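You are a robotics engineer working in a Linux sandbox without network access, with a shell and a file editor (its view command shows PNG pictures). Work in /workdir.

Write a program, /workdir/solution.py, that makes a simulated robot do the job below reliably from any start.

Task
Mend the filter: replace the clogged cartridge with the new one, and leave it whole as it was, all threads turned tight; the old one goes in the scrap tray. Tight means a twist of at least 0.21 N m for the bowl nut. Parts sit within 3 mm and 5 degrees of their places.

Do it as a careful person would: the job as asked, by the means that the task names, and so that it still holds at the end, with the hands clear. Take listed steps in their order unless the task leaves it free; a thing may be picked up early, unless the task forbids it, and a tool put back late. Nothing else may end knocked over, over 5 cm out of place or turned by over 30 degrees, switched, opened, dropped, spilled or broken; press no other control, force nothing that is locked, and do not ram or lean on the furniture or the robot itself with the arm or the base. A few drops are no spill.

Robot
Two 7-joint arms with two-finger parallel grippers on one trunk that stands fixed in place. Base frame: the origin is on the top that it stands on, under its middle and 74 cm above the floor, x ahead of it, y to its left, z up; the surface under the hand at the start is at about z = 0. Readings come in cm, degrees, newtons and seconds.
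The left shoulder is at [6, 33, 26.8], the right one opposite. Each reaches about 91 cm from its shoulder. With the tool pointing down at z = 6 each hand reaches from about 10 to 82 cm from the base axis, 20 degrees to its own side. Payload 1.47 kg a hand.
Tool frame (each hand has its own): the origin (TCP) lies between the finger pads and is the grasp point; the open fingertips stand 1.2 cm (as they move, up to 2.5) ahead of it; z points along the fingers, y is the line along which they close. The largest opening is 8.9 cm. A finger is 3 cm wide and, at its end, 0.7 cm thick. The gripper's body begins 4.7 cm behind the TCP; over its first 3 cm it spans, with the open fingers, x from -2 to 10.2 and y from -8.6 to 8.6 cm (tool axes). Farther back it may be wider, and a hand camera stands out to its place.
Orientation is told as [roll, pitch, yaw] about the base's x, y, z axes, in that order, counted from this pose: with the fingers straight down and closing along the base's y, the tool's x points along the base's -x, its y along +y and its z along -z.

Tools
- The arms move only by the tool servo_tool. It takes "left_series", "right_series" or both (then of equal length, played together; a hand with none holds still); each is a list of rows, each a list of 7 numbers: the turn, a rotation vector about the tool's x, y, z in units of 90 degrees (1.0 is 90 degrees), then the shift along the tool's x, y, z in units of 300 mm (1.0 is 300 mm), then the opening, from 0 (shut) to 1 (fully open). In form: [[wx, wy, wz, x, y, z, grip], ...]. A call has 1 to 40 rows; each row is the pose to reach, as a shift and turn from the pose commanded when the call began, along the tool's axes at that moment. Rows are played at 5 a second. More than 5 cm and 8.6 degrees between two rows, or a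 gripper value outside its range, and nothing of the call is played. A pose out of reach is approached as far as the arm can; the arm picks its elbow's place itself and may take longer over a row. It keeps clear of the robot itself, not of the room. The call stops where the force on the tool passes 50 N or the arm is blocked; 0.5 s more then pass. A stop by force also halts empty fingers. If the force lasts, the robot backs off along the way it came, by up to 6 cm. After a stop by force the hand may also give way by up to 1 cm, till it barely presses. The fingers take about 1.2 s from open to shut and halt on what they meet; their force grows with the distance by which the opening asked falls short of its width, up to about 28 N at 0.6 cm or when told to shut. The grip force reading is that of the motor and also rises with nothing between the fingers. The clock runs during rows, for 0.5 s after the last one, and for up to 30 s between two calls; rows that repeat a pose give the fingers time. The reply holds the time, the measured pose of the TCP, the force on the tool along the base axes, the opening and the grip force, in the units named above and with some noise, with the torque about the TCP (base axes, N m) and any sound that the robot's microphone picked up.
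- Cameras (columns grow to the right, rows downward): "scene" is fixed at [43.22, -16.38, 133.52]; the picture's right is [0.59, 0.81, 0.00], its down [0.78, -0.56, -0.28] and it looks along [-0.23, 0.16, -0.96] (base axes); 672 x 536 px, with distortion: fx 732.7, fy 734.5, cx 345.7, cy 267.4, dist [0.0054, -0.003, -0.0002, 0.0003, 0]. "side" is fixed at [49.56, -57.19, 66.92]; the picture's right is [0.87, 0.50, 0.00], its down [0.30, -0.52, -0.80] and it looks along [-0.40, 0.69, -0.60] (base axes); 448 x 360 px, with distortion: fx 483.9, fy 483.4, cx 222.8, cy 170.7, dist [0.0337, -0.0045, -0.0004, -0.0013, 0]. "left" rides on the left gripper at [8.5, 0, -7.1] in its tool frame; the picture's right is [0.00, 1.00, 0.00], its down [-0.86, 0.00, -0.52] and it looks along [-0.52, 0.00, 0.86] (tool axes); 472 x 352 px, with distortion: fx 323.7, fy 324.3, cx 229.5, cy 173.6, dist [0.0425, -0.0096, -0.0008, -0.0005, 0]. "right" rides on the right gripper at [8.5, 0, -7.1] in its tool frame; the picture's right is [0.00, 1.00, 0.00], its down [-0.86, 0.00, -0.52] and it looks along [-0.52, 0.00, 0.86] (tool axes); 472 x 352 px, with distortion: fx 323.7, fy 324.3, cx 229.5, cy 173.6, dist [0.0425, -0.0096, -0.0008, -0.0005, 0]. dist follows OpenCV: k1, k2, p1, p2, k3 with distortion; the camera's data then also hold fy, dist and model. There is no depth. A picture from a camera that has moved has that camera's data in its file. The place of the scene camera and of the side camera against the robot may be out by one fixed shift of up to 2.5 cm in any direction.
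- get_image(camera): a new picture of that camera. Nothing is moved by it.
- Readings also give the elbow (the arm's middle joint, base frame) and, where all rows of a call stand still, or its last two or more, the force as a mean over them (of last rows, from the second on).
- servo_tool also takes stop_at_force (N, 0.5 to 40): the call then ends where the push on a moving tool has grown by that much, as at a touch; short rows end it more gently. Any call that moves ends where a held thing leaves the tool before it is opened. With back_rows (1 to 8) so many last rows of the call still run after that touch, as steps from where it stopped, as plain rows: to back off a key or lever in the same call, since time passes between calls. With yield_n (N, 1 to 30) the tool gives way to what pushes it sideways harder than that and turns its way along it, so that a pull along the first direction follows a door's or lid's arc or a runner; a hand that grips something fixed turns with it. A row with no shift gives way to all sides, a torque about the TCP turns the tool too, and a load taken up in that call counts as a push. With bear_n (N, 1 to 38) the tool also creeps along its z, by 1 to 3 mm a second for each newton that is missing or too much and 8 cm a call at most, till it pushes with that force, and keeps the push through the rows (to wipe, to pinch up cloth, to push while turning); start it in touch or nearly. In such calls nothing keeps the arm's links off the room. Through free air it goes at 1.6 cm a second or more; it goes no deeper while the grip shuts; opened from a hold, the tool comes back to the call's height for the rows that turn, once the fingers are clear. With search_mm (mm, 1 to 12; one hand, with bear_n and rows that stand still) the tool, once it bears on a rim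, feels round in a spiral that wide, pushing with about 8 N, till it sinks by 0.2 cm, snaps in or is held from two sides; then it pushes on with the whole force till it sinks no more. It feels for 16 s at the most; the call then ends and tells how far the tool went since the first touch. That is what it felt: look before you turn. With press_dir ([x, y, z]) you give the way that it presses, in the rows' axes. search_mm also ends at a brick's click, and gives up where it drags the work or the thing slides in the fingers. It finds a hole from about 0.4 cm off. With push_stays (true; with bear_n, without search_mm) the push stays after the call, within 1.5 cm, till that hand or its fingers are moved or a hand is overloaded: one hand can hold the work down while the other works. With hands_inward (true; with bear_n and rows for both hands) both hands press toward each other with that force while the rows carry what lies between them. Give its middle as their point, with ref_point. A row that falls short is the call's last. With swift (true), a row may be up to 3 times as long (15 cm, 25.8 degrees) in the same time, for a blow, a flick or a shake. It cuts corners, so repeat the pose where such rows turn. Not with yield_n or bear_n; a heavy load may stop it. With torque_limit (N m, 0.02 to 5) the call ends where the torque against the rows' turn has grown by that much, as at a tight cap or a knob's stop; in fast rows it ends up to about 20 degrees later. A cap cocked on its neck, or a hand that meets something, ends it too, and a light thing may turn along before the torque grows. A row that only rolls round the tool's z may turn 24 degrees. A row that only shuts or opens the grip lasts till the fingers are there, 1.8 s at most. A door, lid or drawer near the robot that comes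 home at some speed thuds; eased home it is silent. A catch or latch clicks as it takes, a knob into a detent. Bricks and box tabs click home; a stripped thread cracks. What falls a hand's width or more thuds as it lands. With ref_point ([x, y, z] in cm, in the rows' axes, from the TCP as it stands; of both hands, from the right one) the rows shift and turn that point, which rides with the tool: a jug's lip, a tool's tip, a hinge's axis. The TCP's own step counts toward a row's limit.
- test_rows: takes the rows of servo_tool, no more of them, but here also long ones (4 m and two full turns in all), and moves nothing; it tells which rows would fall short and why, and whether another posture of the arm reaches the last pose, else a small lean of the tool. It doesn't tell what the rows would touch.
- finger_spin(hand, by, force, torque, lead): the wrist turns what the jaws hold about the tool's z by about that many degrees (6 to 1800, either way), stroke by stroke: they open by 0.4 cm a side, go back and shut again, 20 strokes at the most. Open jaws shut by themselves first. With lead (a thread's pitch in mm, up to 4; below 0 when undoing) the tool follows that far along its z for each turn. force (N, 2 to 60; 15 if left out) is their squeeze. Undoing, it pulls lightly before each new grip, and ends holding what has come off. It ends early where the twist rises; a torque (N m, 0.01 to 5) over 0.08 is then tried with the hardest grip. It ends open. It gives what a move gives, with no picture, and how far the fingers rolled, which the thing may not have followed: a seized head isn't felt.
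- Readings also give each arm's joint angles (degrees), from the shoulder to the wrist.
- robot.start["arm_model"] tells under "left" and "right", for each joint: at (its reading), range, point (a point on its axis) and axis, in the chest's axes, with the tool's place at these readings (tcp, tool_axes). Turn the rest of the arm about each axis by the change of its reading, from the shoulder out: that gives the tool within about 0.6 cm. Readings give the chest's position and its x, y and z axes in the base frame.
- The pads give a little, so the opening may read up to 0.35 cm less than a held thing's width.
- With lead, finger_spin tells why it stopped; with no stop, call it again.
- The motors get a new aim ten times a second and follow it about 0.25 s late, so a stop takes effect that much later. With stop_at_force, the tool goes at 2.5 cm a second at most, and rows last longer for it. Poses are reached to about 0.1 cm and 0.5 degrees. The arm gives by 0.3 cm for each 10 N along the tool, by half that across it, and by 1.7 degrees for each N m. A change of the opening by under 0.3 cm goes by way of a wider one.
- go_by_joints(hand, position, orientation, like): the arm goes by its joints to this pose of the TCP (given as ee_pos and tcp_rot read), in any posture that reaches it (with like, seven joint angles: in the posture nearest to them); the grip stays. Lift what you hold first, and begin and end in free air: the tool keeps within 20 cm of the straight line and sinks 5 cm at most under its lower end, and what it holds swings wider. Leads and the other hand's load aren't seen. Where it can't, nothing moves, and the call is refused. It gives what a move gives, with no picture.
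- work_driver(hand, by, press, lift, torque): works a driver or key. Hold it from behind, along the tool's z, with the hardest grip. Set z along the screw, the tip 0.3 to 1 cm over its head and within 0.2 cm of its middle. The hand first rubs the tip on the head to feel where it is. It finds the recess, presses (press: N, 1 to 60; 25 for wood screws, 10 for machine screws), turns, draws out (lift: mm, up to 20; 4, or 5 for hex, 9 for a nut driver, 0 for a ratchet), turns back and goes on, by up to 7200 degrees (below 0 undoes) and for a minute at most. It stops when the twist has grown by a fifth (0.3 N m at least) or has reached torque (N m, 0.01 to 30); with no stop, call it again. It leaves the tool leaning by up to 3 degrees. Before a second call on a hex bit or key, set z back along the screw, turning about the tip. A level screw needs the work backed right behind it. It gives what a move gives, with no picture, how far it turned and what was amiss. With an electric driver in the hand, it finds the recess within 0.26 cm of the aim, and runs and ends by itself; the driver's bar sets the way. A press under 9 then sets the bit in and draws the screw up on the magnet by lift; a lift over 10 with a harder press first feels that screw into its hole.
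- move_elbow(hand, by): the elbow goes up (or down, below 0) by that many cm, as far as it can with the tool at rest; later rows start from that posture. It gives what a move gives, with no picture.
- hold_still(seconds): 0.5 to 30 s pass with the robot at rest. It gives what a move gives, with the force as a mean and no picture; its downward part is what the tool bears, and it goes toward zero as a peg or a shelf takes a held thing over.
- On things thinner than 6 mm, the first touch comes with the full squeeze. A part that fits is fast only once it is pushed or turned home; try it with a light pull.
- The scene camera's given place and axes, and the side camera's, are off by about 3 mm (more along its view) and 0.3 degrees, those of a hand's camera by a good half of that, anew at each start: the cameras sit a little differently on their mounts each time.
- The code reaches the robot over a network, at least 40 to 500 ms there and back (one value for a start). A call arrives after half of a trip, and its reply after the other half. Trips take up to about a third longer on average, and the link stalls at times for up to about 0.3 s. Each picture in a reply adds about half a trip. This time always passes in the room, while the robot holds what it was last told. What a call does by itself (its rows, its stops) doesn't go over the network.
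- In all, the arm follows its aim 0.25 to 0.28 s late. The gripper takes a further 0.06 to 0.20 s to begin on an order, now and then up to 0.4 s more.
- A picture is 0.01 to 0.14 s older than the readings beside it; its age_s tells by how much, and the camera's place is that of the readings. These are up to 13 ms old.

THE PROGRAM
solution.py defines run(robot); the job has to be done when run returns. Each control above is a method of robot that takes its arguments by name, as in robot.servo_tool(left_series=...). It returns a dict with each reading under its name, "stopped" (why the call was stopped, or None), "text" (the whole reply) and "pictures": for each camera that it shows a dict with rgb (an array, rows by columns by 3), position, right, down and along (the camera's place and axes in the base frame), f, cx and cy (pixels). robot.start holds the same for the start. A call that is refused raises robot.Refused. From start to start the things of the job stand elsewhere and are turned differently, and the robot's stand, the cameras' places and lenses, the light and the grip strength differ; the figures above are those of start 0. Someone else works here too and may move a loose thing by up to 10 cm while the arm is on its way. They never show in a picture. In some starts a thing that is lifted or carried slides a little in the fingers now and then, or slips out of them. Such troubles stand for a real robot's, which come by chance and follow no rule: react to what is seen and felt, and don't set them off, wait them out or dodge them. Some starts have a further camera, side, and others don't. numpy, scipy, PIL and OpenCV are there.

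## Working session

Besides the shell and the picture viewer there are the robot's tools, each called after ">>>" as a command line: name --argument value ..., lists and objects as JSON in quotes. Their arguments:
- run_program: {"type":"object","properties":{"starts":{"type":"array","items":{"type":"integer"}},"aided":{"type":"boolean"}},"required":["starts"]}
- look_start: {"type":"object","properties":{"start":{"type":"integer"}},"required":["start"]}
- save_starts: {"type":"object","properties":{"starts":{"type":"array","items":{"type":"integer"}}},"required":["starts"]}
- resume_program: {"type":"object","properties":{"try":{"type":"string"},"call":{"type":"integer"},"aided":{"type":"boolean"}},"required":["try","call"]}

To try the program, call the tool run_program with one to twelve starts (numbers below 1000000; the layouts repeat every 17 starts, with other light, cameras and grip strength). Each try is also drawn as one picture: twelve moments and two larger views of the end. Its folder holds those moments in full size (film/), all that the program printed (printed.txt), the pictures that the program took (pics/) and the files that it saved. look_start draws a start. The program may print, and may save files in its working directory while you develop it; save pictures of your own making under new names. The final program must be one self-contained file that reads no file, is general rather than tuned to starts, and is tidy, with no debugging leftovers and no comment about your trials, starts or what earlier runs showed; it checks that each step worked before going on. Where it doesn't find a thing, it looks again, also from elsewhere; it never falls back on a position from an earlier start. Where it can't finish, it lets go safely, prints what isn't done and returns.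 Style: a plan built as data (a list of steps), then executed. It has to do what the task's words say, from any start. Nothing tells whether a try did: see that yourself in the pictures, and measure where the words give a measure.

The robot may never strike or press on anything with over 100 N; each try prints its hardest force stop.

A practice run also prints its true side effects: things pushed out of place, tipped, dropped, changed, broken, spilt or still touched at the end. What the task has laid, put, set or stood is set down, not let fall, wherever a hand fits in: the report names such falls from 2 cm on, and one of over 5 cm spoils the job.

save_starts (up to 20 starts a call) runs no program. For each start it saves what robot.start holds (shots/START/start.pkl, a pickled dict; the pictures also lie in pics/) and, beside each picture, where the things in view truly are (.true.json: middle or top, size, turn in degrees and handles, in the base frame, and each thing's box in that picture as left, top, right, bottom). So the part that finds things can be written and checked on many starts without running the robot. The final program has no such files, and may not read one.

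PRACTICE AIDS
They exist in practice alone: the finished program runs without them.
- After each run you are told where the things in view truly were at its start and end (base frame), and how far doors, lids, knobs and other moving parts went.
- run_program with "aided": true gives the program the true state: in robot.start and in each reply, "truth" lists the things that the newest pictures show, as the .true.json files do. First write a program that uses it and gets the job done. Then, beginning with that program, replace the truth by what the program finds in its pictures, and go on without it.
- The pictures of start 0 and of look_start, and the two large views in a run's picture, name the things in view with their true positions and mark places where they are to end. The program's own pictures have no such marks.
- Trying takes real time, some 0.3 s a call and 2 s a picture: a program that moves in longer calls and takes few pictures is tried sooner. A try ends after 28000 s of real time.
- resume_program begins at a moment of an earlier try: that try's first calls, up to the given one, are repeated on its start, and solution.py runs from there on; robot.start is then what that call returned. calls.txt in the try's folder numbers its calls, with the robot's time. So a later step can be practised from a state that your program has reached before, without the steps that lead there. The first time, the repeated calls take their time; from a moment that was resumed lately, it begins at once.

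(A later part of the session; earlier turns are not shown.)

>>> run_program --starts '[0,1,3,4,7,12]' --aided true

```text
start 0: the program crashed; ended at 165 s after 123 calls; force stops 0; side effects: vf nut is still touched; picture: runs/014_start0/film.png
truly, at the start (base frame, cm): new cartridge middle [10.3, 20.6, 2.8], turned -147.0 degrees; filter bowl middle [16.0, 5.0, 7.2], turned 90.0 degrees; bowl nut middle [16.0, 5.0, 11.2], turned 90.0 degrees; clogged cartridge middle [16.0, 5.0, 6.8], turned 90.0 degrees; scrap top [15.0, -17.0, 0.4], turned 90.0 degrees; scrap tray middle [15.0, -17.0, 1.8], turned 90.0 degrees
truly, at the end (base frame, cm): new cartridge middle [10.3, 20.6, 2.8], turned -147.0 degrees; filter bowl middle [16.0, 5.0, 7.2], turned 90.0 degrees; bowl nut middle [34.1, 21.5, 6.8], turned 8.0 degrees; clogged cartridge middle [16.0, 5.0, 6.8], turned 90.0 degrees; scrap top [15.0, -17.0, 0.4], turned 90.0 degrees; scrap tray middle [15.0, -17.0, 1.8], turned 90.0 degrees
.66] [0.3, 0.0, 9.6] F[0.3, 0.4, 0.1] T0.01 w4.19/0.0    left joints allow a turn about the tool's z of: [120.0, -320.0] 
117 156.8 servo l [16.02, 5.01, 13.69] [0.3, 0.0, 9.8] F[-0.4, 1.1, -0.6] T0.01 w2.89/28.0    left joints allow a turn about the tool's z of: [120.0, -320.0] 
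118 158.8 servo l [15.99, 5.03, 13.72] [-0.2, -0.4, 159.8] F[0.2, -0.3, 0.7] T-0.01 w2.89/27.7    left joints allow a turn about the tool's z of: [270.0, -170.0] bowl n[16.0, 5.0, 11.8] y-33 t1
119 160.4 servo l [16.0, 5.05, 14.22] [-0.2, -0.4, 159.8] F[-0.3, -1.3, 0.7] T-0.02 w2.89/27.6  {'stop_at_force': 3}  left joints allow a turn about the tool's z of: [280.0, -170.0] bowl n[16.0, 5.1, 12.3] y-33 t1
120 162.1 servo l [15.99, 5.01, 16.97] [-0.2, -0.3, 159.8] F[-0.3, 0.3, -0.6] T0.04 w2.89/28.5  {'stop_at_force': 15}  left joints allow a turn about the tool's z of: [280.0, -180.0] bowl n[16.0, 5.0, 15.0] y-33 t1
121 None image left 
   HOLD bowl nut [0.02 0.01 1.92] was [0.09 0.85 2.17] 1
STEP set the bowl nut aside
122 165.1 go_by l [34.42, 21.1, 8.63] [-14.0, -5.6, -160.3] F[0.3, 1.2, -0.2] T0.03 w2.89/27.9 q[-43, -17, 70, 148, 12, 53, 34] dq 2    bowl n[34.1, 21.5, 6.8] y8 t15
Traceback (most recent call last):
  File "solution.py", line 970, in run
    _run0(robot)
    ~~~~~^^^^^^^
  File "solution.py", line 929, in run
    action(job, *arguments)
    ~~~~~~^^^^^^^^^^^^^^^^^
  File "solution.py", line 822, in set_aside
    self.set_down(self.fitter, self.free_spot(part, [self.fitter]))
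    ~~~~~~~~~~~~~^^^^^^^^^^^^^^^^^^^^^^^^^^^^^^^^^^^^^^^^^^^^^^^^^^
  File "solution.py", line 808, in set_down
    self.go(arm, stance)
    ~~~~~~~^^^^^^^^^^^^^
  File "solution.py", line 653, in go
    arm.follow(path)
    ~~~~~~~~~~^^^^^^
  File "solution.py", line 530, in follow
    self.swing(a, b)
    ~~~~~~~~~~^^^^^^
  File "solution.py", line 542, in swing
    reply = self.link.call("go_by_joints", hand=self.side, position=pos.tolist(),
  File "solution.py", line 948, in _call
    r = _call0(self, control, **kw)
  File "solution.py", line 391, in call
    raise Setback(f"{control} was refused: {refusal}") from None
<run_path>.Setback: go_by_joints was refused: it found no way there; nothing moved

start 1: the program crashed; ended at 452 s after 337 calls; force stops 0; side effects: vf nut is still touched; picture: runs/014_start1/film.png
truly, at the start (base frame, cm): new cartridge middle [20.5, 7.3, 2.8], turned 99.0 degrees; filter bowl middle [45.0, 11.0, 7.2], turned -180.0 degrees; bowl nut middle [45.0, 11.0, 11.2], turned -180.0 degrees; clogged cartridge middle [45.0, 11.0, 6.8], turned 180.0 degrees; scrap top [67.0, 10.0, 0.4], turned 180.0 degrees; vacuum filter leaflet middle [57.3, -23.8, 13.3], turned -170.0 degrees; scrap tray middle [67.0, 10.0, 1.8], turned 180.0 degrees
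truly, at the end (base frame, cm): new cartridge middle [45.0, 11.0, 6.8], turned 70.0 degrees; filter bowl middle [45.1, 11.0, 7.2], turned 180.0 degrees; bowl nut middle [45.0, 11.0, 11.2], turned 112.0 degrees; clogged cartridge middle [67.0, 10.0, 3.2], turned -165.0 degrees; scrap top [67.0, 10.0, 0.4], turned -180.0 degrees; scrap tray middle [67.0, 10.0, 1.8], turned -180.0 degrees; vacuum filter leaflet middle [57.3, -23.8, 13.3], turned -170.0 degrees
 [-0.3, 0.0, 14.2] F[0.4, 0.7, 0.8] T-0.02 w2.97/27.7    right hand out of reach, approached as far as the arm can: row 1 (row 1: joint 7 at its end (1 is at the shoulder); short by 0.0 cm and 3.0 degrees) | 
331 447.6 servo r [44.97, 11.01, 13.11] [-0.3, 0.0, 14.2] F[0.2, 0.9, 0.0] T-0.03 w2.97/27.7    right hand out of reach, approached as far as the arm can: row 1 (row 1: joint 7 at its end (1 is at the shoulder); short by 0.0 cm and 3.0 degrees) | 
332 448.4 servo r [44.97, 11.01, 13.11] [-0.3, 0.0, 14.2] F[0.1, -0.2, -0.3] T-0.01 w2.97/27.8    right hand out of reach, approached as far as the arm can: row 1 (row 1: joint 7 at its end (1 is at the shoulder); short by 0.0 cm and 3.0 degrees) | 
333 449.2 servo r [44.97, 11.01, 13.11] [-0.3, 0.0, 14.2] F[-0.1, -0.3, 0.1] T0.0 w2.97/27.8    right hand out of reach, approached as far as the arm can: row 1 (row 1: joint 7 at its end (1 is at the shoulder); short by 0.0 cm and 3.0 degrees) | 
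334 449.9 servo r [44.97, 11.01, 13.11] [-0.3, 0.0, 14.2] F[-0.3, 1.2, 0.6] T-0.07 w2.97/28.0    right hand out of reach, approached as far as the arm can: row 1 (row 1: joint 7 at its end (1 is at the shoulder); short by 0.0 cm and 3.0 degrees) | 
335 450.7 servo r [44.97, 11.01, 13.11] [-0.3, 0.0, 14.2] F[0.0, 0.0, -0.3] T-0.04 w2.97/28.3    right hand out of reach, approached as far as the arm can: row 1 (row 1: joint 7 at its end (1 is at the shoulder); short by 0.0 cm and 3.0 degrees) | 
336 451.4 servo r [44.97, 11.01, 13.11] [-0.3, 0.0, 14.2] F[0.3, 0.9, -0.4] T-0.03 w2.97/27.6    right hand out of reach, approached as far as the arm can: row 1 (row 1: joint 7 at its end (1 is at the shoulder); short by 0.0 cm and 3.0 degrees) | 
337 452.2 servo r [44.97, 11.01, 13.11] [-0.3, 0.0, 14.2] F[0.1, 0.8, 0.8] T-0.03 w2.97/28.2    right hand out of reach, approached as far as the arm can: row 1 (row 1: joint 7 at its end (1 is at the shoulder); short by 0.0 cm and 3.0 degrees) | 
Traceback (most recent call last):
  File "solution.py", line 970, in run
    _run0(robot)
    ~~~~~^^^^^^^
  File "solution.py", line 929, in run
    action(job, *arguments)
    ~~~~~~^^^^^^^^^^^^^^^^^
  File "solution.py", line 899, in tighten
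    raise Setback("the twist did not rise")
<run_path>.Setback: the twist did not rise

start 3: the program crashed; ended at 244 s after 180 calls; force stops 0; side effects: none; picture: runs/014_start3/film.png
truly, at the start (base frame, cm): new cartridge middle [37.0, -37.6, 2.8], turned -125.0 degrees; filter bowl middle [19.0, -25.0, 7.2], turned -90.0 degrees; bowl nut middle [19.0, -25.0, 11.2], turned -90.0 degrees; clogged cartridge middle [19.0, -25.0, 6.8], turned -90.0 degrees; scrap top [20.0, -3.0, 0.4], turned -90.0 degrees; vacuum filter leaflet middle [57.5, -21.6, 13.3], turned -79.0 degrees; scrap tray middle [20.0, -3.0, 1.8], turned -90.0 degrees
truly, at the end (base frame, cm): new cartridge middle [37.2, -37.4, 2.8], turned -120.0 degrees; filter bowl middle [34.9, -15.1, 3.2], turned -90.0 degrees; bowl nut middle [33.1, -25.0, 0.9], turned 1.0 degrees; clogged cartridge middle [20.1, -3.1, 3.2], turned -75.0 degrees; scrap top [20.0, -3.0, 0.4], turned -90.0 degrees; vacuum filter leaflet middle [57.5, -21.6, 13.3], turned -79.0 degrees; scrap tray middle [20.0, -3.0, 1.8], turned -90.0 degrees
0 w6.6/0.0 q[-2, -22, -7, 156, -4, 45, 99] dq 1    
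174 None image right 
175 238.2 servo r [36.99, -37.54, 8.69] [0.2, 0.2, 75.1] F[0.0, -0.2, -0.1] T0.03 w6.6/0.0  {'stop_at_force': 5}  right joints allow a turn about the tool's z of: [80.0, -320.0] 
176 None image right 
177 240.2 servo r [36.94, -37.64, 5.47] [0.2, 0.2, 75.1] F[-0.5, -0.3, -0.9] T-0.03 w6.6/0.1  {'stop_at_force': 5}  right joints allow a turn about the tool's z of: [80.0, -320.0] 
178 None image right 
179 242.4 servo r [36.96, -37.63, 5.49] [0.1, 0.2, 75.2] F[-0.2, -0.4, -0.1] T0.0 w3.93/26.7    right joints allow a turn about the tool's z of: [80.0, -320.0] new ca[37.0, -37.6, 2.8] y-124 t0
180 244.0 servo r [37.03, -37.67, 10.53] [0.1, 0.2, 75.2] F[-0.3, 0.3, -0.7] T0.01 w3.19/1.1    right joints allow a turn about the tool's z of: [80.0, -320.0] new ca[37.1, -38.0, 3.1] y-121 t13
Traceback (most recent call last):
  File "solution.py", line 970, in run
    _run0(robot)
    ~~~~~^^^^^^^
  File "solution.py", line 929, in run
    action(job, *arguments)
    ~~~~~~^^^^^^^^^^^^^^^^^
  File "solution.py", line 834, in fit
    self.fetch(part, arm)
    ~~~~~~~~~~^^^^^^^^^^^
  File "solution.py", line 799, in fetch
    self.pick_up(taker, part, stance)
    ~~~~~~~~~~~~^^^^^^^^^^^^^^^^^^^^^
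  File "solution.py", line 779, in pick_up
    arm.shift(5 * UP, step=1)
    ~~~~~~~~~^^^^^^^^^^^^^^^^
  File "solution.py", line 576, in shift
    return self.line(self.aim[0] + by, **options)
           ~~~~~~~~~^^^^^^^^^^^^^^^^^^^^^^^^^^^^^
  File "solution.py", line 572, in line
    return self.play([(start + (pos - start) * share, start_rot @ Rotation.from_rotvec(swing * share).as_matrix(),
           ~~~~~~~~~^^^^^^^^^^^^^^^^^^^^^^^^^^^^^^^^^^^^^^^^^^^^^^^^^^^^^^^^^^^^^^^^^^^^^^^^^^^^^^^^^^^^^^^^^^^^^^
  File "solution.py", line 565, in play
    return self.moved(reply, *poses[-1][:2])
           ~~~~~~~~~~^^^^^^^^^^^^^^^^^^^^^^^
  File "solution.py", line 553, in moved
    raise Setback(f"the {part.name} slipped out of the fingers")
<run_path>.Setback: the new cartridge slipped out of the fingers

start 4: the program crashed; ended at 267 s after 158 calls; force stops 0; side effects: none; picture: runs/014_start4/film.png
truly, at the start (base frame, cm): new cartridge middle [20.5, -46.8, 2.8], turned -43.0 degrees; filter bowl middle [24.0, -30.0, 7.2], turned -90.0 degrees; bowl nut middle [24.0, -30.0, 11.2], turned -90.0 degrees; clogged cartridge middle [24.0, -30.0, 6.8], turned -90.0 degrees; scrap top [25.0, -8.0, 0.4], turned -90.0 degrees; vacuum filter leaflet middle [51.0, -42.7, 13.3], turned -79.0 degrees; scrap tray middle [25.0, -8.0, 1.8], turned -90.0 degrees
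truly, at the end (base frame, cm): new cartridge middle [20.5, -46.8, 2.8], turned -43.0 degrees; filter bowl middle [9.9, -16.1, 3.2], turned -90.0 degrees; bowl nut middle [42.0, -12.1, 0.9], turned 167.0 degrees; clogged cartridge middle [24.0, -30.0, 6.8], turned -90.0 degrees; scrap top [25.0, -8.0, 0.4], turned -90.0 degrees; scrap tray middle [25.0, -8.0, 1.8], turned -90.0 degrees
0.01 -0.02  3.18] 0
148 None image scene 
149 None image side 
150 256.1 servo l [9.88, -16.06, 6.97] [0.0, 0.0, -165.0] F[-0.2, -0.7, -0.7] T0.0 w5.47/27.2  {'stop_at_force': 4}  left joints allow a turn about the tool's z of: [310.0, -80.0] filter[9.9, -16.1, 3.8] y-90 t0
151 258.8 servo l [9.97, -16.11, 6.31] [-0.1, 0.0, -165.0] F[0.0, -0.6, -0.1] T0.0 w5.47/26.7  {'stop_at_force': 2.5} STOP left joints allow a turn about the tool's z of: [310.0, -80.0] | stopped in row 9 (left hand): the force on the tool changed by as much as was asked;  filter[9.9, -16.1, 3.2] y-90 t0
152 260.5 servo l [9.97, -16.11, 6.3] [-0.1, 0.0, -165.0] F[0.9, -0.4, -0.2] T0.0 w8.19/0.1    left joints allow a turn about the tool's z of: [310.0, -80.0] 
153 262.6 servo l [10.09, -15.91, 13.38] [-0.1, 0.0, -165.0] F[-0.6, 0.0, -0.5] T0.03 w8.19/0.0    left joints allow a turn about the tool's z of: [280.0, -80.0] 
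154 None image left 
STEP put the clogged cartridge in the scrap tray
155 None image scene 
156 None image side 
157 266.1 servo l [10.08, -15.94, 13.37] [-0.1, 0.0, -165.0] F[0.3, 0.3, 0.4] T0.0 w6.59/0.1    left joints allow a turn about the tool's z of: [280.0, -80.0] 
Traceback (most recent call last):
  File "solution.py", line 970, in run
    _run0(robot)
    ~~~~~^^^^^^^
  File "solution.py", line 929, in run
    action(job, *arguments)
    ~~~~~~^^^^^^^^^^^^^^^^^
  File "solution.py", line 828, in scrap
    self.fetch(part, arm)
    ~~~~~~~~~~^^^^^^^^^^^
  File "solution.py", line 791, in fetch
    self.pull_out(part)
    ~~~~~~~~~~~~~^^^^^^
  File "solution.py", line 743, in pull_out
    self.go(arm, stance)
    ~~~~~~~^^^^^^^^^^^^^
  File "solution.py", line 653, in go
    arm.follow(path)
    ~~~~~~~~~~^^^^^^
  File "solution.py", line 530, in follow
    self.swing(a, b)
    ~~~~~~~~~~^^^^^^
  File "solution.py", line 542, in swing
    reply = self.link.call("go_by_joints", hand=self.side, position=pos.tolist(),
  File "solution.py", line 948, in _call
    r = _call0(self, control, **kw)
  File "solution.py", line 391, in call
    raise Setback(f"{control} was refused: {refusal}") from None
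<run_path>.Setback: go_by_joints was refused: it found no way there; nothing moved

start 7: the program crashed; ended at 282 s after 162 calls; force stops 0; side effects: none; picture: runs/014_start7/film.png
truly, at the start (base frame, cm): new cartridge middle [23.3, 31.6, 2.8], turned -26.0 degrees; filter bowl middle [31.1, 25.5, 7.2], turned -135.0 degrees; bowl nut middle [31.1, 25.5, 11.2], turned -135.0 degrees; clogged cartridge middle [31.1, 25.5, 6.8], turned -135.0 degrees; scrap top [47.4, 40.3, 0.4], turned -135.0 degrees; scrap tray middle [47.4, 40.3, 1.8], turned -135.0 degrees; vacuum filter leaflet middle [62.3, 12.7, 13.3], turned -119.0 degrees
truly, at the end (base frame, cm): new cartridge middle [23.3, 31.6, 2.8], turned -26.0 degrees; filter bowl middle [42.5, 19.8, 3.2], turned -135.0 degrees; bowl nut middle [34.0, 11.4, 0.9], turned -75.0 degrees; clogged cartridge middle [18.8, 12.2, 2.0], turned 77.0 degrees; scrap top [47.4, 40.3, 0.4], turned -135.0 degrees; vacuum filter leaflet middle [62.3, 12.7, 13.3], turned -119.0 degrees; scrap tray middle [47.4, 40.3, 1.8], turned -135.0 degrees
age right 
156 265.7 servo r [31.08, 25.47, 14.52] [0.0, 0.0, -15.1] F[0.4, 0.5, 0.0] T0.0 w6.6/0.1    right joints allow a turn about the tool's z of: [300.0, -90.0] 
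157 268.6 servo r [31.1, 25.44, 9.52] [0.0, 0.0, -15.1] F[-0.4, -0.4, -1.1] T-0.02 w6.6/0.0  {'stop_at_force': 6}  right joints allow a turn about the tool's z of: [300.0, -90.0] 
158 270.9 servo r [31.1, 25.42, 9.5] [0.0, 0.0, -15.1] F[-0.4, -0.1, 0.1] T0.01 w4.0/27.3    right joints allow a turn about the tool's z of: [300.0, -90.0] clogge[31.1, 25.4, 6.8] y-135 t0
159 276.1 servo r [31.06, 25.52, 19.61] [0.0, 0.0, -15.1] F[-0.4, 0.4, -0.7] T0.01 w4.0/27.0  {'stop_at_force': 15}  right joints allow a turn about the tool's z of: [290.0, -80.0] clogge[31.1, 25.5, 16.8] y-135 t0
160 None image right 
   HOLD clogged cartridge [-0.04 -0.01  2.76] was [0.02 0.08 2.75] 0
161 279.2 go_by r [23.19, 15.55, 15.5] [0.0, 0.0, -29.7] F[-0.6, 0.0, -1.0] T-0.03 w3.97/26.2 q[73, 13, -3, 113, 1, 54, -80] dq 0    clogge[23.2, 15.6, 12.8] y-143 t0
162 281.5 go_by r [21.16, 9.89, 12.49] [-0.1, 0.0, -30.2] F[0.0, 0.2, -0.3] T0.01 w0.0/22.6 q[72, 5, -2, 129, 0, 46, -80] dq 3  STOP heard: thud | stopped (right hand): the held thing left the tool; the commanded pose is now the measured one clogge[19.0, 12.7, 2.0] y77 t90
Traceback (most recent call last):
  File "solution.py", line 970, in run
    _run0(robot)
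    ~~~~~^^^^^^^
  File "solution.py", line 929, in run
    action(job, *arguments)
    ~~~~~~^^^^^^^^^^^^^^^^^
  File "solution.py", line 828, in scrap
    self.fetch(part, arm)
    ~~~~~~~~~~^^^^^^^^^^^
  File "solution.py", line 789, in fetch
    self.set_down(other, self.free_spot(part, self.arms))
    ~~~~~~~~~~~~~^^^^^^^^^^^^^^^^^^^^^^^^^^^^^^^^^^^^^^^^
  File "solution.py", line 808, in set_down
    self.go(arm, stance)
    ~~~~~~~^^^^^^^^^^^^^
  File "solution.py", line 653, in go
    arm.follow(path)
    ~~~~~~~~~~^^^^^^
  File "solution.py", line 530, in follow
    self.swing(a, b)
    ~~~~~~~~~~^^^^^^
  File "solution.py", line 544, in swing
    if self.moved(reply, pos, rot):
       ~~~~~~~~~~^^^^^^^^^^^^^^^^^
  File "solution.py", line 553, in moved
    raise Setback(f"the {part.name} slipped out of the fingers")
<run_path>.Setback: the clogged cartridge slipped out of the fingers

start 12: the program crashed; ended at 299 s after 157 calls; force stops 0; side effects: vf old is still touched; picture: runs/014_start12/film.png
truly, at the start (base frame, cm): new cartridge middle [2.0, -17.4, 2.8], turned -26.0 degrees; filter bowl middle [9.0, -5.0, 7.2], turned -90.0 degrees; bowl nut middle [9.0, -5.0, 11.2], turned -90.0 degrees; clogged cartridge middle [9.0, -5.0, 6.8], turned -90.0 degrees; scrap top [10.0, 17.0, 0.4], turned -90.0 degrees; vacuum filter leaflet middle [40.9, -9.6, 13.3], turned -107.0 degrees; torch middle [53.0, -62.5, 2.2], turned -35.0 degrees
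truly, at the end (base frame, cm): new cartridge middle [2.0, -17.4, 2.8], turned -26.0 degrees; filter bowl middle [21.0, -10.9, 3.2], turned -75.0 degrees; bowl nut middle [20.9, -1.1, 0.9], turned -1.0 degrees; clogged cartridge middle [20.8, -18.5, 17.7], turned -36.0 degrees; scrap top [10.0, 17.0, 0.4], turned -90.0 degrees; vacuum filter leaflet middle [40.9, -9.6, 13.3], turned -107.0 degrees; scrap tray middle [10.0, 17.0, 1.8], turned -90.0 degrees
57, 41] dq 1    
149 None image left 
150 266.1 servo l [9.03, -5.01, 14.53] [-0.1, -0.1, 135.0] F[0.4, -0.3, -0.7] T-0.01 w6.57/0.0    left joints allow a turn about the tool's z of: [220.0, -140.0] 
151 269.0 servo l [9.0, -5.07, 9.45] [-0.1, 0.0, 135.0] F[-0.4, 0.1, 0.0] T-0.02 w6.57/0.1  {'stop_at_force': 6}  left joints allow a turn about the tool's z of: [140.0, -130.0] 
152 271.3 servo l [9.0, -5.06, 9.47] [-0.1, 0.0, 135.0] F[1.0, -0.3, 0.1] T0.02 w3.86/27.0    left joints allow a turn about the tool's z of: [140.0, -130.0] 
153 276.5 servo l [8.99, -4.99, 19.58] [0.0, 0.0, 135.0] F[-0.1, 0.1, -0.8] T0.01 w3.86/26.8  {'stop_at_force': 15}  left joints allow a turn about the tool's z of: [220.0, -140.0] clogge[9.0, -5.0, 16.8] y-90 t0
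154 None image left clogge[9.0, -5.0, 16.9] y-90 t0
   HOLD clogged cartridge [ 0.01 -0.    2.73] was [-0.04 -0.04  2.72] 0
155 279.5 go_by r [-25.22, -50.98, 48.13] [0.0, 0.0, -59.9] F[-0.4, -0.1, -0.9] T-0.02 w8.92/0.1 q[-145, -15, -4, 90, -1, 105, 91] dq 5    clogge[8.9, -5.0, 16.9] y-90 t0
156 298.5 go_by l [20.54, -16.78, 19.75] [40.3, 6.6, -176.7] F[0.3, 0.1, 0.2] T0.01 w3.86/27.5 q[86, -3, -6, 143, 46, -2, 34] dq 8    clogge[20.8, -18.5, 17.7] y-36 t41 cpu 16.5
Traceback (most recent call last):
  File "solution.py", line 970, in run
    _run0(robot)
    ~~~~~^^^^^^^
  File "solution.py", line 929, in run
    action(job, *arguments)
    ~~~~~~^^^^^^^^^^^^^^^^^
  File "solution.py", line 829, in scrap
    self.set_down(arm, self.room.tray.origin)
    ~~~~~~~~~~~~~^^^^^^^^^^^^^^^^^^^^^^^^^^^^
  File "solution.py", line 808, in set_down
    self.go(arm, stance)
    ~~~~~~~^^^^^^^^^^^^^
  File "solution.py", line 653, in go
    arm.follow(path)
    ~~~~~~~~~~^^^^^^
  File "solution.py", line 530, in follow
    self.swing(a, b)
    ~~~~~~~~~~^^^^^^
  File "solution.py", line 542, in swing
    reply = self.link.call("go_by_joints", hand=self.side, position=pos.tolist(),
  File "solution.py", line 948, in _call
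    r = _call0(self, control, **kw)
  File "solution.py", line 391, in call
    raise Setback(f"{control} was refused: {refusal}") from None
<run_path>.Setback: go_by_joints was refused: it found no way there; nothing moved
```

```bash
cd /workdir && for s in 0 1 3 4 7 12; do echo == $s; grep -E "go_by|STEP|HOLD" runs/014_start$s/printed.txt | sed -E 's/F\[[^]]*\] T[-0-9.]+ //; s/go_by //' | cut -c1-175; done | head -150
```

```text
== 0
STEP find the filter, the tray and the new cartridge
STEP measure where the filter stands
4 5.3 r [36.66, -24.77, 37.8] [-0.1, 0.2, -75.1] w8.87/0.1 q[16, -30, -1, 120, 0, 90, -90] dq 1    
5 7.0 l [16.04, 4.97, 16.92] [0.2, -0.4, 10.0] w6.98/0.1 q[69, -31, 1, 155, 0, 56, -100] dq 1    
STEP unscrew the bowl nut
   HOLD bowl nut [0.02 0.01 1.92] was [0.09 0.85 2.17] 1
STEP set the bowl nut aside
122 165.1 l [34.42, 21.1, 8.63] [-14.0, -5.6, -160.3] w2.89/27.9 q[-43, -17, 70, 148, 12, 53, 34] dq 2    bowl n[34.1, 21.5, 6.8] y8 t15
    reply = self.link.call("go_by_joints", hand=self.side, position=pos.tolist(),
<run_path>.Setback: go_by_joints was refused: it found no way there; nothing moved
== 1
STEP find the filter, the tray and the new cartridge
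STEP measure where the filter stands
4 6.1 l [6.09, 1.23, 37.85] [0.1, 0.0, -0.1] w8.88/0.0 q[89, -30, 1, 120, 0, 90, -91] dq 1    
5 8.6 r [43.18, 0.94, 29.72] [1.8, -2.1, -84.9] w6.99/0.1 q[45, 5, -1, 100, -3, 75, -51] dq 1    
6 11.2 r [45.01, 11.0, 16.88] [-0.1, -0.2, -169.8] w6.99/0.0 q[45, 26, 4, 93, -2, 62, 39] dq 1    
STEP unscrew the bowl nut
   HOLD bowl nut [ 0.09 -0.05  1.95] was [0.02 0.46 1.98] 0
STEP set the bowl nut aside
117 155.4 l [5.98, 11.24, 42.89] [0.1, 0.0, -0.1] w8.88/0.0 q[88, -45, 1, 120, 1, 105, -91] dq 2    
118 157.2 r [46.85, 20.61, 16.81] [-1.8, 2.5, -41.8] w2.92/27.9 q[48, 48, 8, 56, -4, 78, -84] dq 1    bowl n[46.7, 20.7, 14.9] y-115 t3
119 158.1 r [45.07, 25.0, 9.83] [-0.1, 0.1, -44.9] w2.92/27.7 q[57, 57, -3, 52, 3, 71, -80] dq 0    bowl n[45.0, 25.0, 7.9] y-118 t0
   HOLD bowl nut [ 0.05 -0.05  2.03] was [ 0.09 -0.05  1.95] 0
STEP set the bowl aside
129 170.8 r [44.99, 11.03, 20.37] [-0.2, 0.0, -59.9] w8.24/0.1 q[45, 24, 4, 89, -2, 67, -70] dq 1    
   HOLD filter bowl [-0.    0.06  3.13] was [-0.02  0.02  3.14] 0
136 183.6 r [45.79, 4.15, 19.81] [-0.3, 0.5, -59.8] w5.56/27.5 q[32, 16, 12, 102, -3, 62, -75] dq 1    filter[45.8, 4.1, 16.7] y-180 t1
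137 185.4 r [44.99, -2.88, 13.32] [0.1, -0.1, -59.8] w5.56/27.5 q[28, 11, 10, 120, -3, 49, -81] dq 3    filter[45.0, -2.9, 10.2] y-180 t0
   HOLD filter bowl [-0.02 -0.01  3.17] was [-0.02  0.02  3.14] 0
STEP put the clogged cartridge in the scrap tray
149 198.1 r [45.03, 10.95, 19.64] [-0.1, 0.0, -59.9] w6.61/0.2 q[45, 24, 4, 90, -2, 66, -70] dq 1    
   HOLD clogged cartridge [-0.02 -0.01  2.76] was [-0.02 -0.03  2.76] 0
156 210.2 l [0.38, 12.03, 42.86] [0.1, -0.1, -14.9] w8.88/0.0 q[103, -45, 1, 120, 1, 105, -91] dq 2    clogge[45.0, 11.0, 16.9] y180 t0
157 211.2 r [39.65, 17.44, 19.14] [-0.2, -0.1, -52.9] w4.01/27.1 q[53, 28, 4, 84, -2, 67, -70] dq 0    clogge[39.7, 17.4, 16.4] y-173 t0
158 212.3 r [32.98, 23.04, 12.5] [-0.1, 0.1, -45.0] w4.01/26.7 q[64, 35, 1, 85, 0, 60, -71] dq 1    clogge[33.0, 23.0, 9.7] y-165 t0
   HOLD clogged cartridge [-0.05 -0.01  2.75] was [-0.02 -0.03  2.76] 0
170 225.1 r [31.58, -7.31, 48.08] [0.0, -0.2, -65.0] w6.59/0.1 q[44, -15, 1, 90, 0, 105, -70] dq 1    
171 227.5 l [32.98, 22.92, 12.46] [0.0, 0.1, 59.8] w6.61/0.0 q[21, -28, 0, 161, 0, 46, -100] dq 1    
   HOLD clogged cartridge [-0.16 -0.01  2.68] was [-0.08 -0.02  2.76] 0
180 238.3 l [66.98, 10.02, 12.91] [-0.1, 0.1, 60.1] w3.84/28.2 q[21, 41, 0, 74, 0, 64, -99] dq 2    clogge[67.0, 10.1, 10.2] y-165 t0
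   HOLD clogged cartridge [-0.08  0.03  2.76] was [-0.08 -0.02  2.76] 0
STEP fit the new cartridge
192 252.1 l [29.47, 16.15, 42.3] [19.6, 6.9, 41.2] w6.6/0.0 q[54, -16, -16, 99, -1, 117, -101] dq 1    
193 253.3 l [18.46, 13.54, 47.55] [12.6, -4.8, 38.8] w6.6/0.1 q[66, -27, -3, 99, -4, 122, -79] dq 0    
194 254.5 l [6.03, 9.78, 54.02] [-0.1, -0.3, -0.2] w6.6/0.0 q[88, -30, 1, 90, 0, 120, -91] dq 2    
195 256.4 r [20.52, 7.33, 12.51] [0.1, 0.0, -30.1] w6.59/0.0 q[77, 1, -7, 134, 0, 45, -80] dq 10    
   HOLD new cartridge [0.03 0.01 2.7 ] was [ 0.04 -0.02  2.75] 0
204 266.3 r [45.03, 10.98, 19.63] [-0.1, 0.1, -59.8] w3.92/26.8 q[45, 24, 4, 90, -2, 66, -71] dq 1    new ca[45.0, 11.0, 16.9] y70 t0
   HOLD new cartridge [ 0.03 -0.01  2.68] was [ 0.04 -0.02  2.75] 0
   HOLD new cartridge [ 0.01 -0.03  2.71] was [ 0.04 -0.02  2.75] 0
   HOLD new cartridge [ 0.04 -0.04  2.71] was [ 0.04 -0.02  2.75] 0
STEP fit the bowl
217 282.4 r [44.91, -3.01, 13.24] [0.0, 0.1, -60.1] w8.24/0.0 q[25, 11, 13, 120, -3, 49, -80] dq 0    
   HOLD filter bowl [0.03 0.04 3.16] was [ 0.01 -0.03  3.13] 0
226 292.9 r [45.97, 4.17, 18.77] [0.2, 0.2, -60.5] w5.6/27.1 q[33, 16, 11, 103, -3, 60, -74] dq 1    filter[46.0, 4.2, 15.6] y180 t0
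227 293.9 r [44.98, 11.0, 20.37] [-0.1, -0.1, -60.3] w5.6/27.1 q[45, 24, 4, 89, -2, 67, -70] dq 1    filter[45.0, 11.0, 17.2] y180 t0
   HOLD filter bowl [-0.    0.02  3.12] was [ 0.01 -0.03  3.13] 0
   HOLD filter bowl [-0.01 -0.    3.15] was [ 0.01 -0.03  3.13] 0
   HOLD filter bowl [-0.05  0.02  3.14] was [ 0.01 -0.03  3.13] 0
STEP set the bowl nut on its thread
240 309.6 r [46.1, 21.79, 14.89] [-0.2, 0.5, -47.2] w4.99/0.0 q[49, 48, 9, 59, -6, 73, -76] dq 3    
241 310.5 r [45.19, 24.99, 9.88] [-0.1, 0.0, -45.2] w4.99/0.1 q[57, 57, -3, 51, 3, 71, -80] dq 1    
   HOLD bowl nut [0.04 0.05 1.99] was [0.01 0.03 1.92] 0
250 321.2 r [45.91, 14.73, 18.23] [-0.6, -0.1, -139.3] w2.9/27.2 q[47, 32, 3, 80, -1, 68, 10] dq 0    bowl n[45.9, 14.8, 16.3] y147 t1
251 322.5 r [45.0, 10.99, 16.94] [-0.1, -0.1, -169.7] w2.9/28.1 q[44, 26, 5, 93, -2, 62, 40] dq 0    bowl n[45.0, 11.0, 15.0] y116 t0
   HOLD bowl nut [0.1  0.01 1.94] was [0.01 0.03 1.92] 0
   HOLD bowl nut [0.09 0.06 1.93] was [0.01 0.03 1.92] 0
   HOLD bowl nut [ 0.04 -0.01  1.91] was [0.01 0.03 1.92] 0
STEP turn the bowl nut tight
== 3
STEP find the filter, the tray and the new cartridge
STEP measure where the filter stands
4 7.5 r [31.42, -16.5, 50.63] [-12.8, 0.1, 85.8] w8.9/0.1 q[16, -33, 13, 102, 0, 100, 122] dq 2    
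5 9.6 r [2.7, -11.42, 59.16] [-23.9, 4.2, 168.3] w8.9/0.0 q[87, -44, 9, 95, -4, 107, 104] dq 5    
6 11.4 r [-14.18, -21.38, 53.87] [0.0, 0.3, -119.9] w8.9/0.0 q[143, -30, 4, 90, 2, 120, 87] dq 7    
7 14.2 l [19.02, -25.01, 16.97] [0.0, 0.1, 80.0] w7.0/0.1 q[93, 28, -19, 91, 10, 63, -29] dq 3    
STEP unscrew the bowl nut
   HOLD bowl nut [-0.03 -0.01  1.78] was [0.01 0.66 2.05] 0
STEP set the bowl nut aside
119 161.9 l [29.36, -25.07, 16.64] [-0.6, 1.9, -132.8] w2.88/27.9 q[78, 36, -13, 78, 7, 68, 112] dq 1    bowl n[29.4, -25.0, 14.8] y3 t2
120 163.0 l [32.93, -25.02, 9.81] [0.2, 0.2, -135.1] w2.88/28.3 q[65, 40, 0, 81, 0, 58, 110] dq 0    bowl n[32.9, -25.0, 8.0] y1 t1
   HOLD bowl nut [0.06 0.03 1.81] was [-0.03 -0.01  1.78] 0
STEP set the bowl aside
130 174.3 l [19.02, -24.92, 20.34] [0.0, 0.3, -149.9] w8.22/0.1 q[70, 25, 9, 88, -4, 68, 110] dq 0    
   HOLD filter bowl [-0.03 -0.    3.03] was [-0.07  0.1   3.04] 0
137 186.5 l [27.44, -20.81, 19.75] [0.0, 0.2, -150.0] w5.55/27.2 q[63, 22, 7, 92, -3, 65, 100] dq 0    filter[27.4, -20.8, 16.7] y-90 t0
138 187.5 l [34.94, -15.06, 13.32] [0.0, 0.2, -149.9] w5.55/27.3 q[55, 23, 4, 103, -2, 54, 91] dq 1    filter[34.9, -15.1, 10.3] y-90 t0
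   HOLD filter bowl [ 0.07 -0.02  3.07] was [-0.07  0.1   3.04] 0
STEP put the clogged cartridge in the scrap tray
150 199.9 l [19.15, -24.95, 19.66] [-0.1, 0.0, -179.8] w6.61/0.0 q[69, 26, 10, 88, -5, 67, 80] dq 1    
   HOLD clogged cartridge [ 0.05 -0.    2.69] was [ 0.02 -0.08  2.72] 0
157 214.8 l [22.17, -8.6, 22.92] [0.1, 0.0, -165.0] w4.0/26.6 q[-47, 10, 118, 122, -9, 63, 91] dq 4    clogge[22.2, -8.6, 20.2] y-75 t0
158 215.9 l [19.92, -3.04, 12.96] [0.2, 0.0, -165.0] w4.0/26.9 q[-68, 10, 137, 143, -10, 45, 92] dq 5    clogge[19.9, -3.0, 10.2] y-75 t0
   HOLD clogged cartridge [-0.01 -0.05  2.71] was [ 0.02 -0.08  2.72] 0
STEP fit the new cartridge
170 228.7 l [42.33, 33.94, 16.56] [-15.4, 13.6, -96.5] w6.6/0.0 q[-60, -9, 64, 131, -6, 68, 92] dq 2    
171 230.7 l [21.77, 60.5, 37.95] [-0.1, 0.0, -30.0] w6.6/0.0 q[-59, -30, -1, 120, 0, 90, 90] dq 1    
172 233.9 r [19.1, -16.1, 39.83] [7.3, 2.6, 147.8] w6.6/0.0 q[47, -42, 5, 123, 0, 106, 83] dq 3    
173 235.9 r [36.98, -37.61, 12.47] [0.3, 0.1, 75.1] w6.6/0.0 q[-2, -22, -7, 156, -4, 45, 99] dq 1    
== 4
STEP find the filter, the tray and the new cartridge
STEP measure where the filter stands
4 8.1 r [40.91, -42.38, 48.17] [-0.1, 0.0, 75.2] w8.9/0.1 q[-15, -15, 0, 90, 0, 105, 90] dq 0    
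5 10.4 l [23.96, -30.04, 16.89] [0.0, 0.1, 39.8] w7.0/0.1 q[80, 41, -9, 69, 6, 71, -69] dq 3    
STEP unscrew the bowl nut
   HOLD bowl nut [0.07 0.01 1.82] was [-0.13 -0.02  1.65] 0
STEP set the bowl nut aside
123 207.8 r [29.3, -16.58, 55.38] [-9.5, -3.3, 119.9] w8.9/0.0 q[27, -29, 3, 90, 5, 109, 92] dq 2    bowl n[23.9, -30.0, 15.1] y147 t0
124 209.9 r [6.1, -13.2, 60.4] [-18.8, -5.7, 166.6] w8.9/0.0 q[78, -42, 2, 89, 6, 114, 98] dq 4    bowl n[24.0, -30.0, 15.1] y147 t0
125 211.4 r [-0.07, -10.49, 53.97] [-0.2, 0.2, -164.7] w8.9/0.0 q[99, -30, 3, 90, 1, 120, 87] dq 6    
126 213.4 l [39.5, -16.61, 14.13] [-0.3, -0.4, -154.7] w2.9/28.1 q[61, 30, -6, 91, 4, 60, 79] dq 1    bowl n[39.5, -16.6, 12.3] y162 t1
127 214.7 l [42.0, -12.0, 9.81] [-0.1, -0.1, -150.1] w2.9/28.0 q[54, 28, -3, 100, 2, 51, 80] dq 0    bowl n[42.0, -12.0, 7.9] y167 t1
   HOLD bowl nut [0.   0.   1.91] was [0.07 0.01 1.82] 1
STEP set the bowl aside
137 231.0 l [41.93, -12.01, 19.55] [0.1, -0.1, -140.2] w8.2/0.1 q[55, 22, -4, 94, 2, 64, 90] dq 0    
138 233.5 l [24.07, -29.92, 20.37] [-0.1, -0.2, -165.0] w8.2/0.1 q[71, 40, 5, 64, -3, 76, 91] dq 2    
   HOLD filter bowl [-0.04  0.05  3.15] was [-0.01 -0.02  3.18] 0
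145 249.5 l [12.77, -16.99, 15.47] [-11.3, 2.4, -179.5] w5.47/27.2 q[81, 19, 3, 103, -5, 69, 87] dq 2    filter[12.9, -16.4, 12.4] y-104 t12
146 251.0 l [10.02, -16.04, 13.25] [0.0, 0.0, -164.9] w5.47/27.2 q[82, 11, 3, 120, -1, 49, 101] dq 5    filter[10.0, -16.0, 10.1] y-90 t0
   HOLD filter bowl [-0.01 -0.04  3.15] was [-0.01 -0.02  3.18] 0
STEP put the clogged cartridge in the scrap tray
    reply = self.link.call("go_by_joints", hand=self.side, position=pos.tolist(),
<run_path>.Setback: go_by_joints was refused: it found no way there; nothing moved
== 7
STEP find the filter, the tray and the new cartridge
STEP measure where the filter stands
4 6.7 l [10.61, 68.16, 40.8] [-0.3, -1.7, 28.1] w8.87/0.0 q[-96, -23, 9, 109, 5, 92, 121] dq 2    
5 8.8 l [-25.41, 50.96, 48.18] [0.0, -0.4, 60.2] w8.87/0.1 q[-146, -15, -4, 90, -1, 105, 91] dq 4    
6 11.5 r [36.3, 16.99, 25.73] [0.1, -0.5, -75.2] w7.03/0.0 q[53, 22, 8, 83, -4, 75, -44] dq 1    
7 14.3 r [31.13, 25.5, 16.88] [0.0, 0.0, -150.1] w7.03/0.0 q[60, 36, 9, 76, -6, 68, 40] dq 0    
STEP unscrew the bowl nut
   HOLD bowl nut [0.03 0.01 2.03] was [ 0.18 -0.69  1.72] 1
STEP set the bowl nut aside
122 210.2 r [32.27, 15.78, 16.83] [-1.3, -0.9, -22.3] w2.91/28.0 q[51, 20, 13, 101, -6, 61, -92] dq 2    bowl n[32.2, 15.7, 14.8] y-66 t2
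123 211.7 r [33.9, 11.32, 9.76] [-0.1, 0.1, -29.9] w2.9/27.9 q[50, 20, 8, 114, -4, 46, -90] dq 2    bowl n[33.9, 11.3, 7.7] y-75 t0
   HOLD bowl nut [-0.01 -0.01  2.01] was [0.03 0.01 2.03] 0
STEP set the bowl aside
133 228.3 r [31.05, 25.53, 20.35] [0.1, -0.1, -15.1] w8.21/0.1 q[72, 35, -7, 73, 4, 72, -100] dq 1    
   HOLD filter bowl [0.07 0.01 3.22] was [ 0.07 -0.07  3.2 ] 0
140 243.2 l [-28.96, 42.31, 48.08] [-0.1, -0.3, 75.0] w8.87/0.1 q[-159, -15, -5, 90, -1, 105, 91] dq 6    
141 244.9 r [37.02, 23.08, 19.76] [0.2, -0.1, -15.1] w5.58/26.6 q[65, 36, -6, 72, 4, 72, -106] dq 2    filter[37.0, 23.1, 16.6] y-135 t0
142 246.3 r [42.35, 19.91, 13.32] [0.3, -0.1, -15.0] w5.58/27.4 q[55, 39, 1, 78, -1, 63, -109] dq 2    filter[42.3, 19.9, 10.1] y-135 t0
   HOLD filter bowl [-0.05 -0.01  3.27] was [ 0.07 -0.07  3.2 ] 0
STEP put the clogged cartridge in the scrap tray
154 263.5 r [31.19, 25.49, 19.67] [0.2, -0.2, -15.2] w6.6/0.2 q[69, 35, -3, 74, 2, 71, -99] dq 2    
   HOLD clogged cartridge [-0.04 -0.01  2.76] was [0.02 0.08 2.75] 0
161 279.2 r [23.19, 15.55, 15.5] [0.0, 0.0, -29.7] w3.97/26.2 q[73, 13, -3, 113, 1, 54, -80] dq 0    clogge[23.2, 15.6, 12.8] y-143 t0
162 281.5 r [21.16, 9.89, 12.49] [-0.1, 0.0, -30.2] w0.0/22.6 q[72, 5, -2, 129, 0, 46, -80] dq 3  STOP heard: thud | stopped (right hand): the held thing left the tool; the co
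== 12
```

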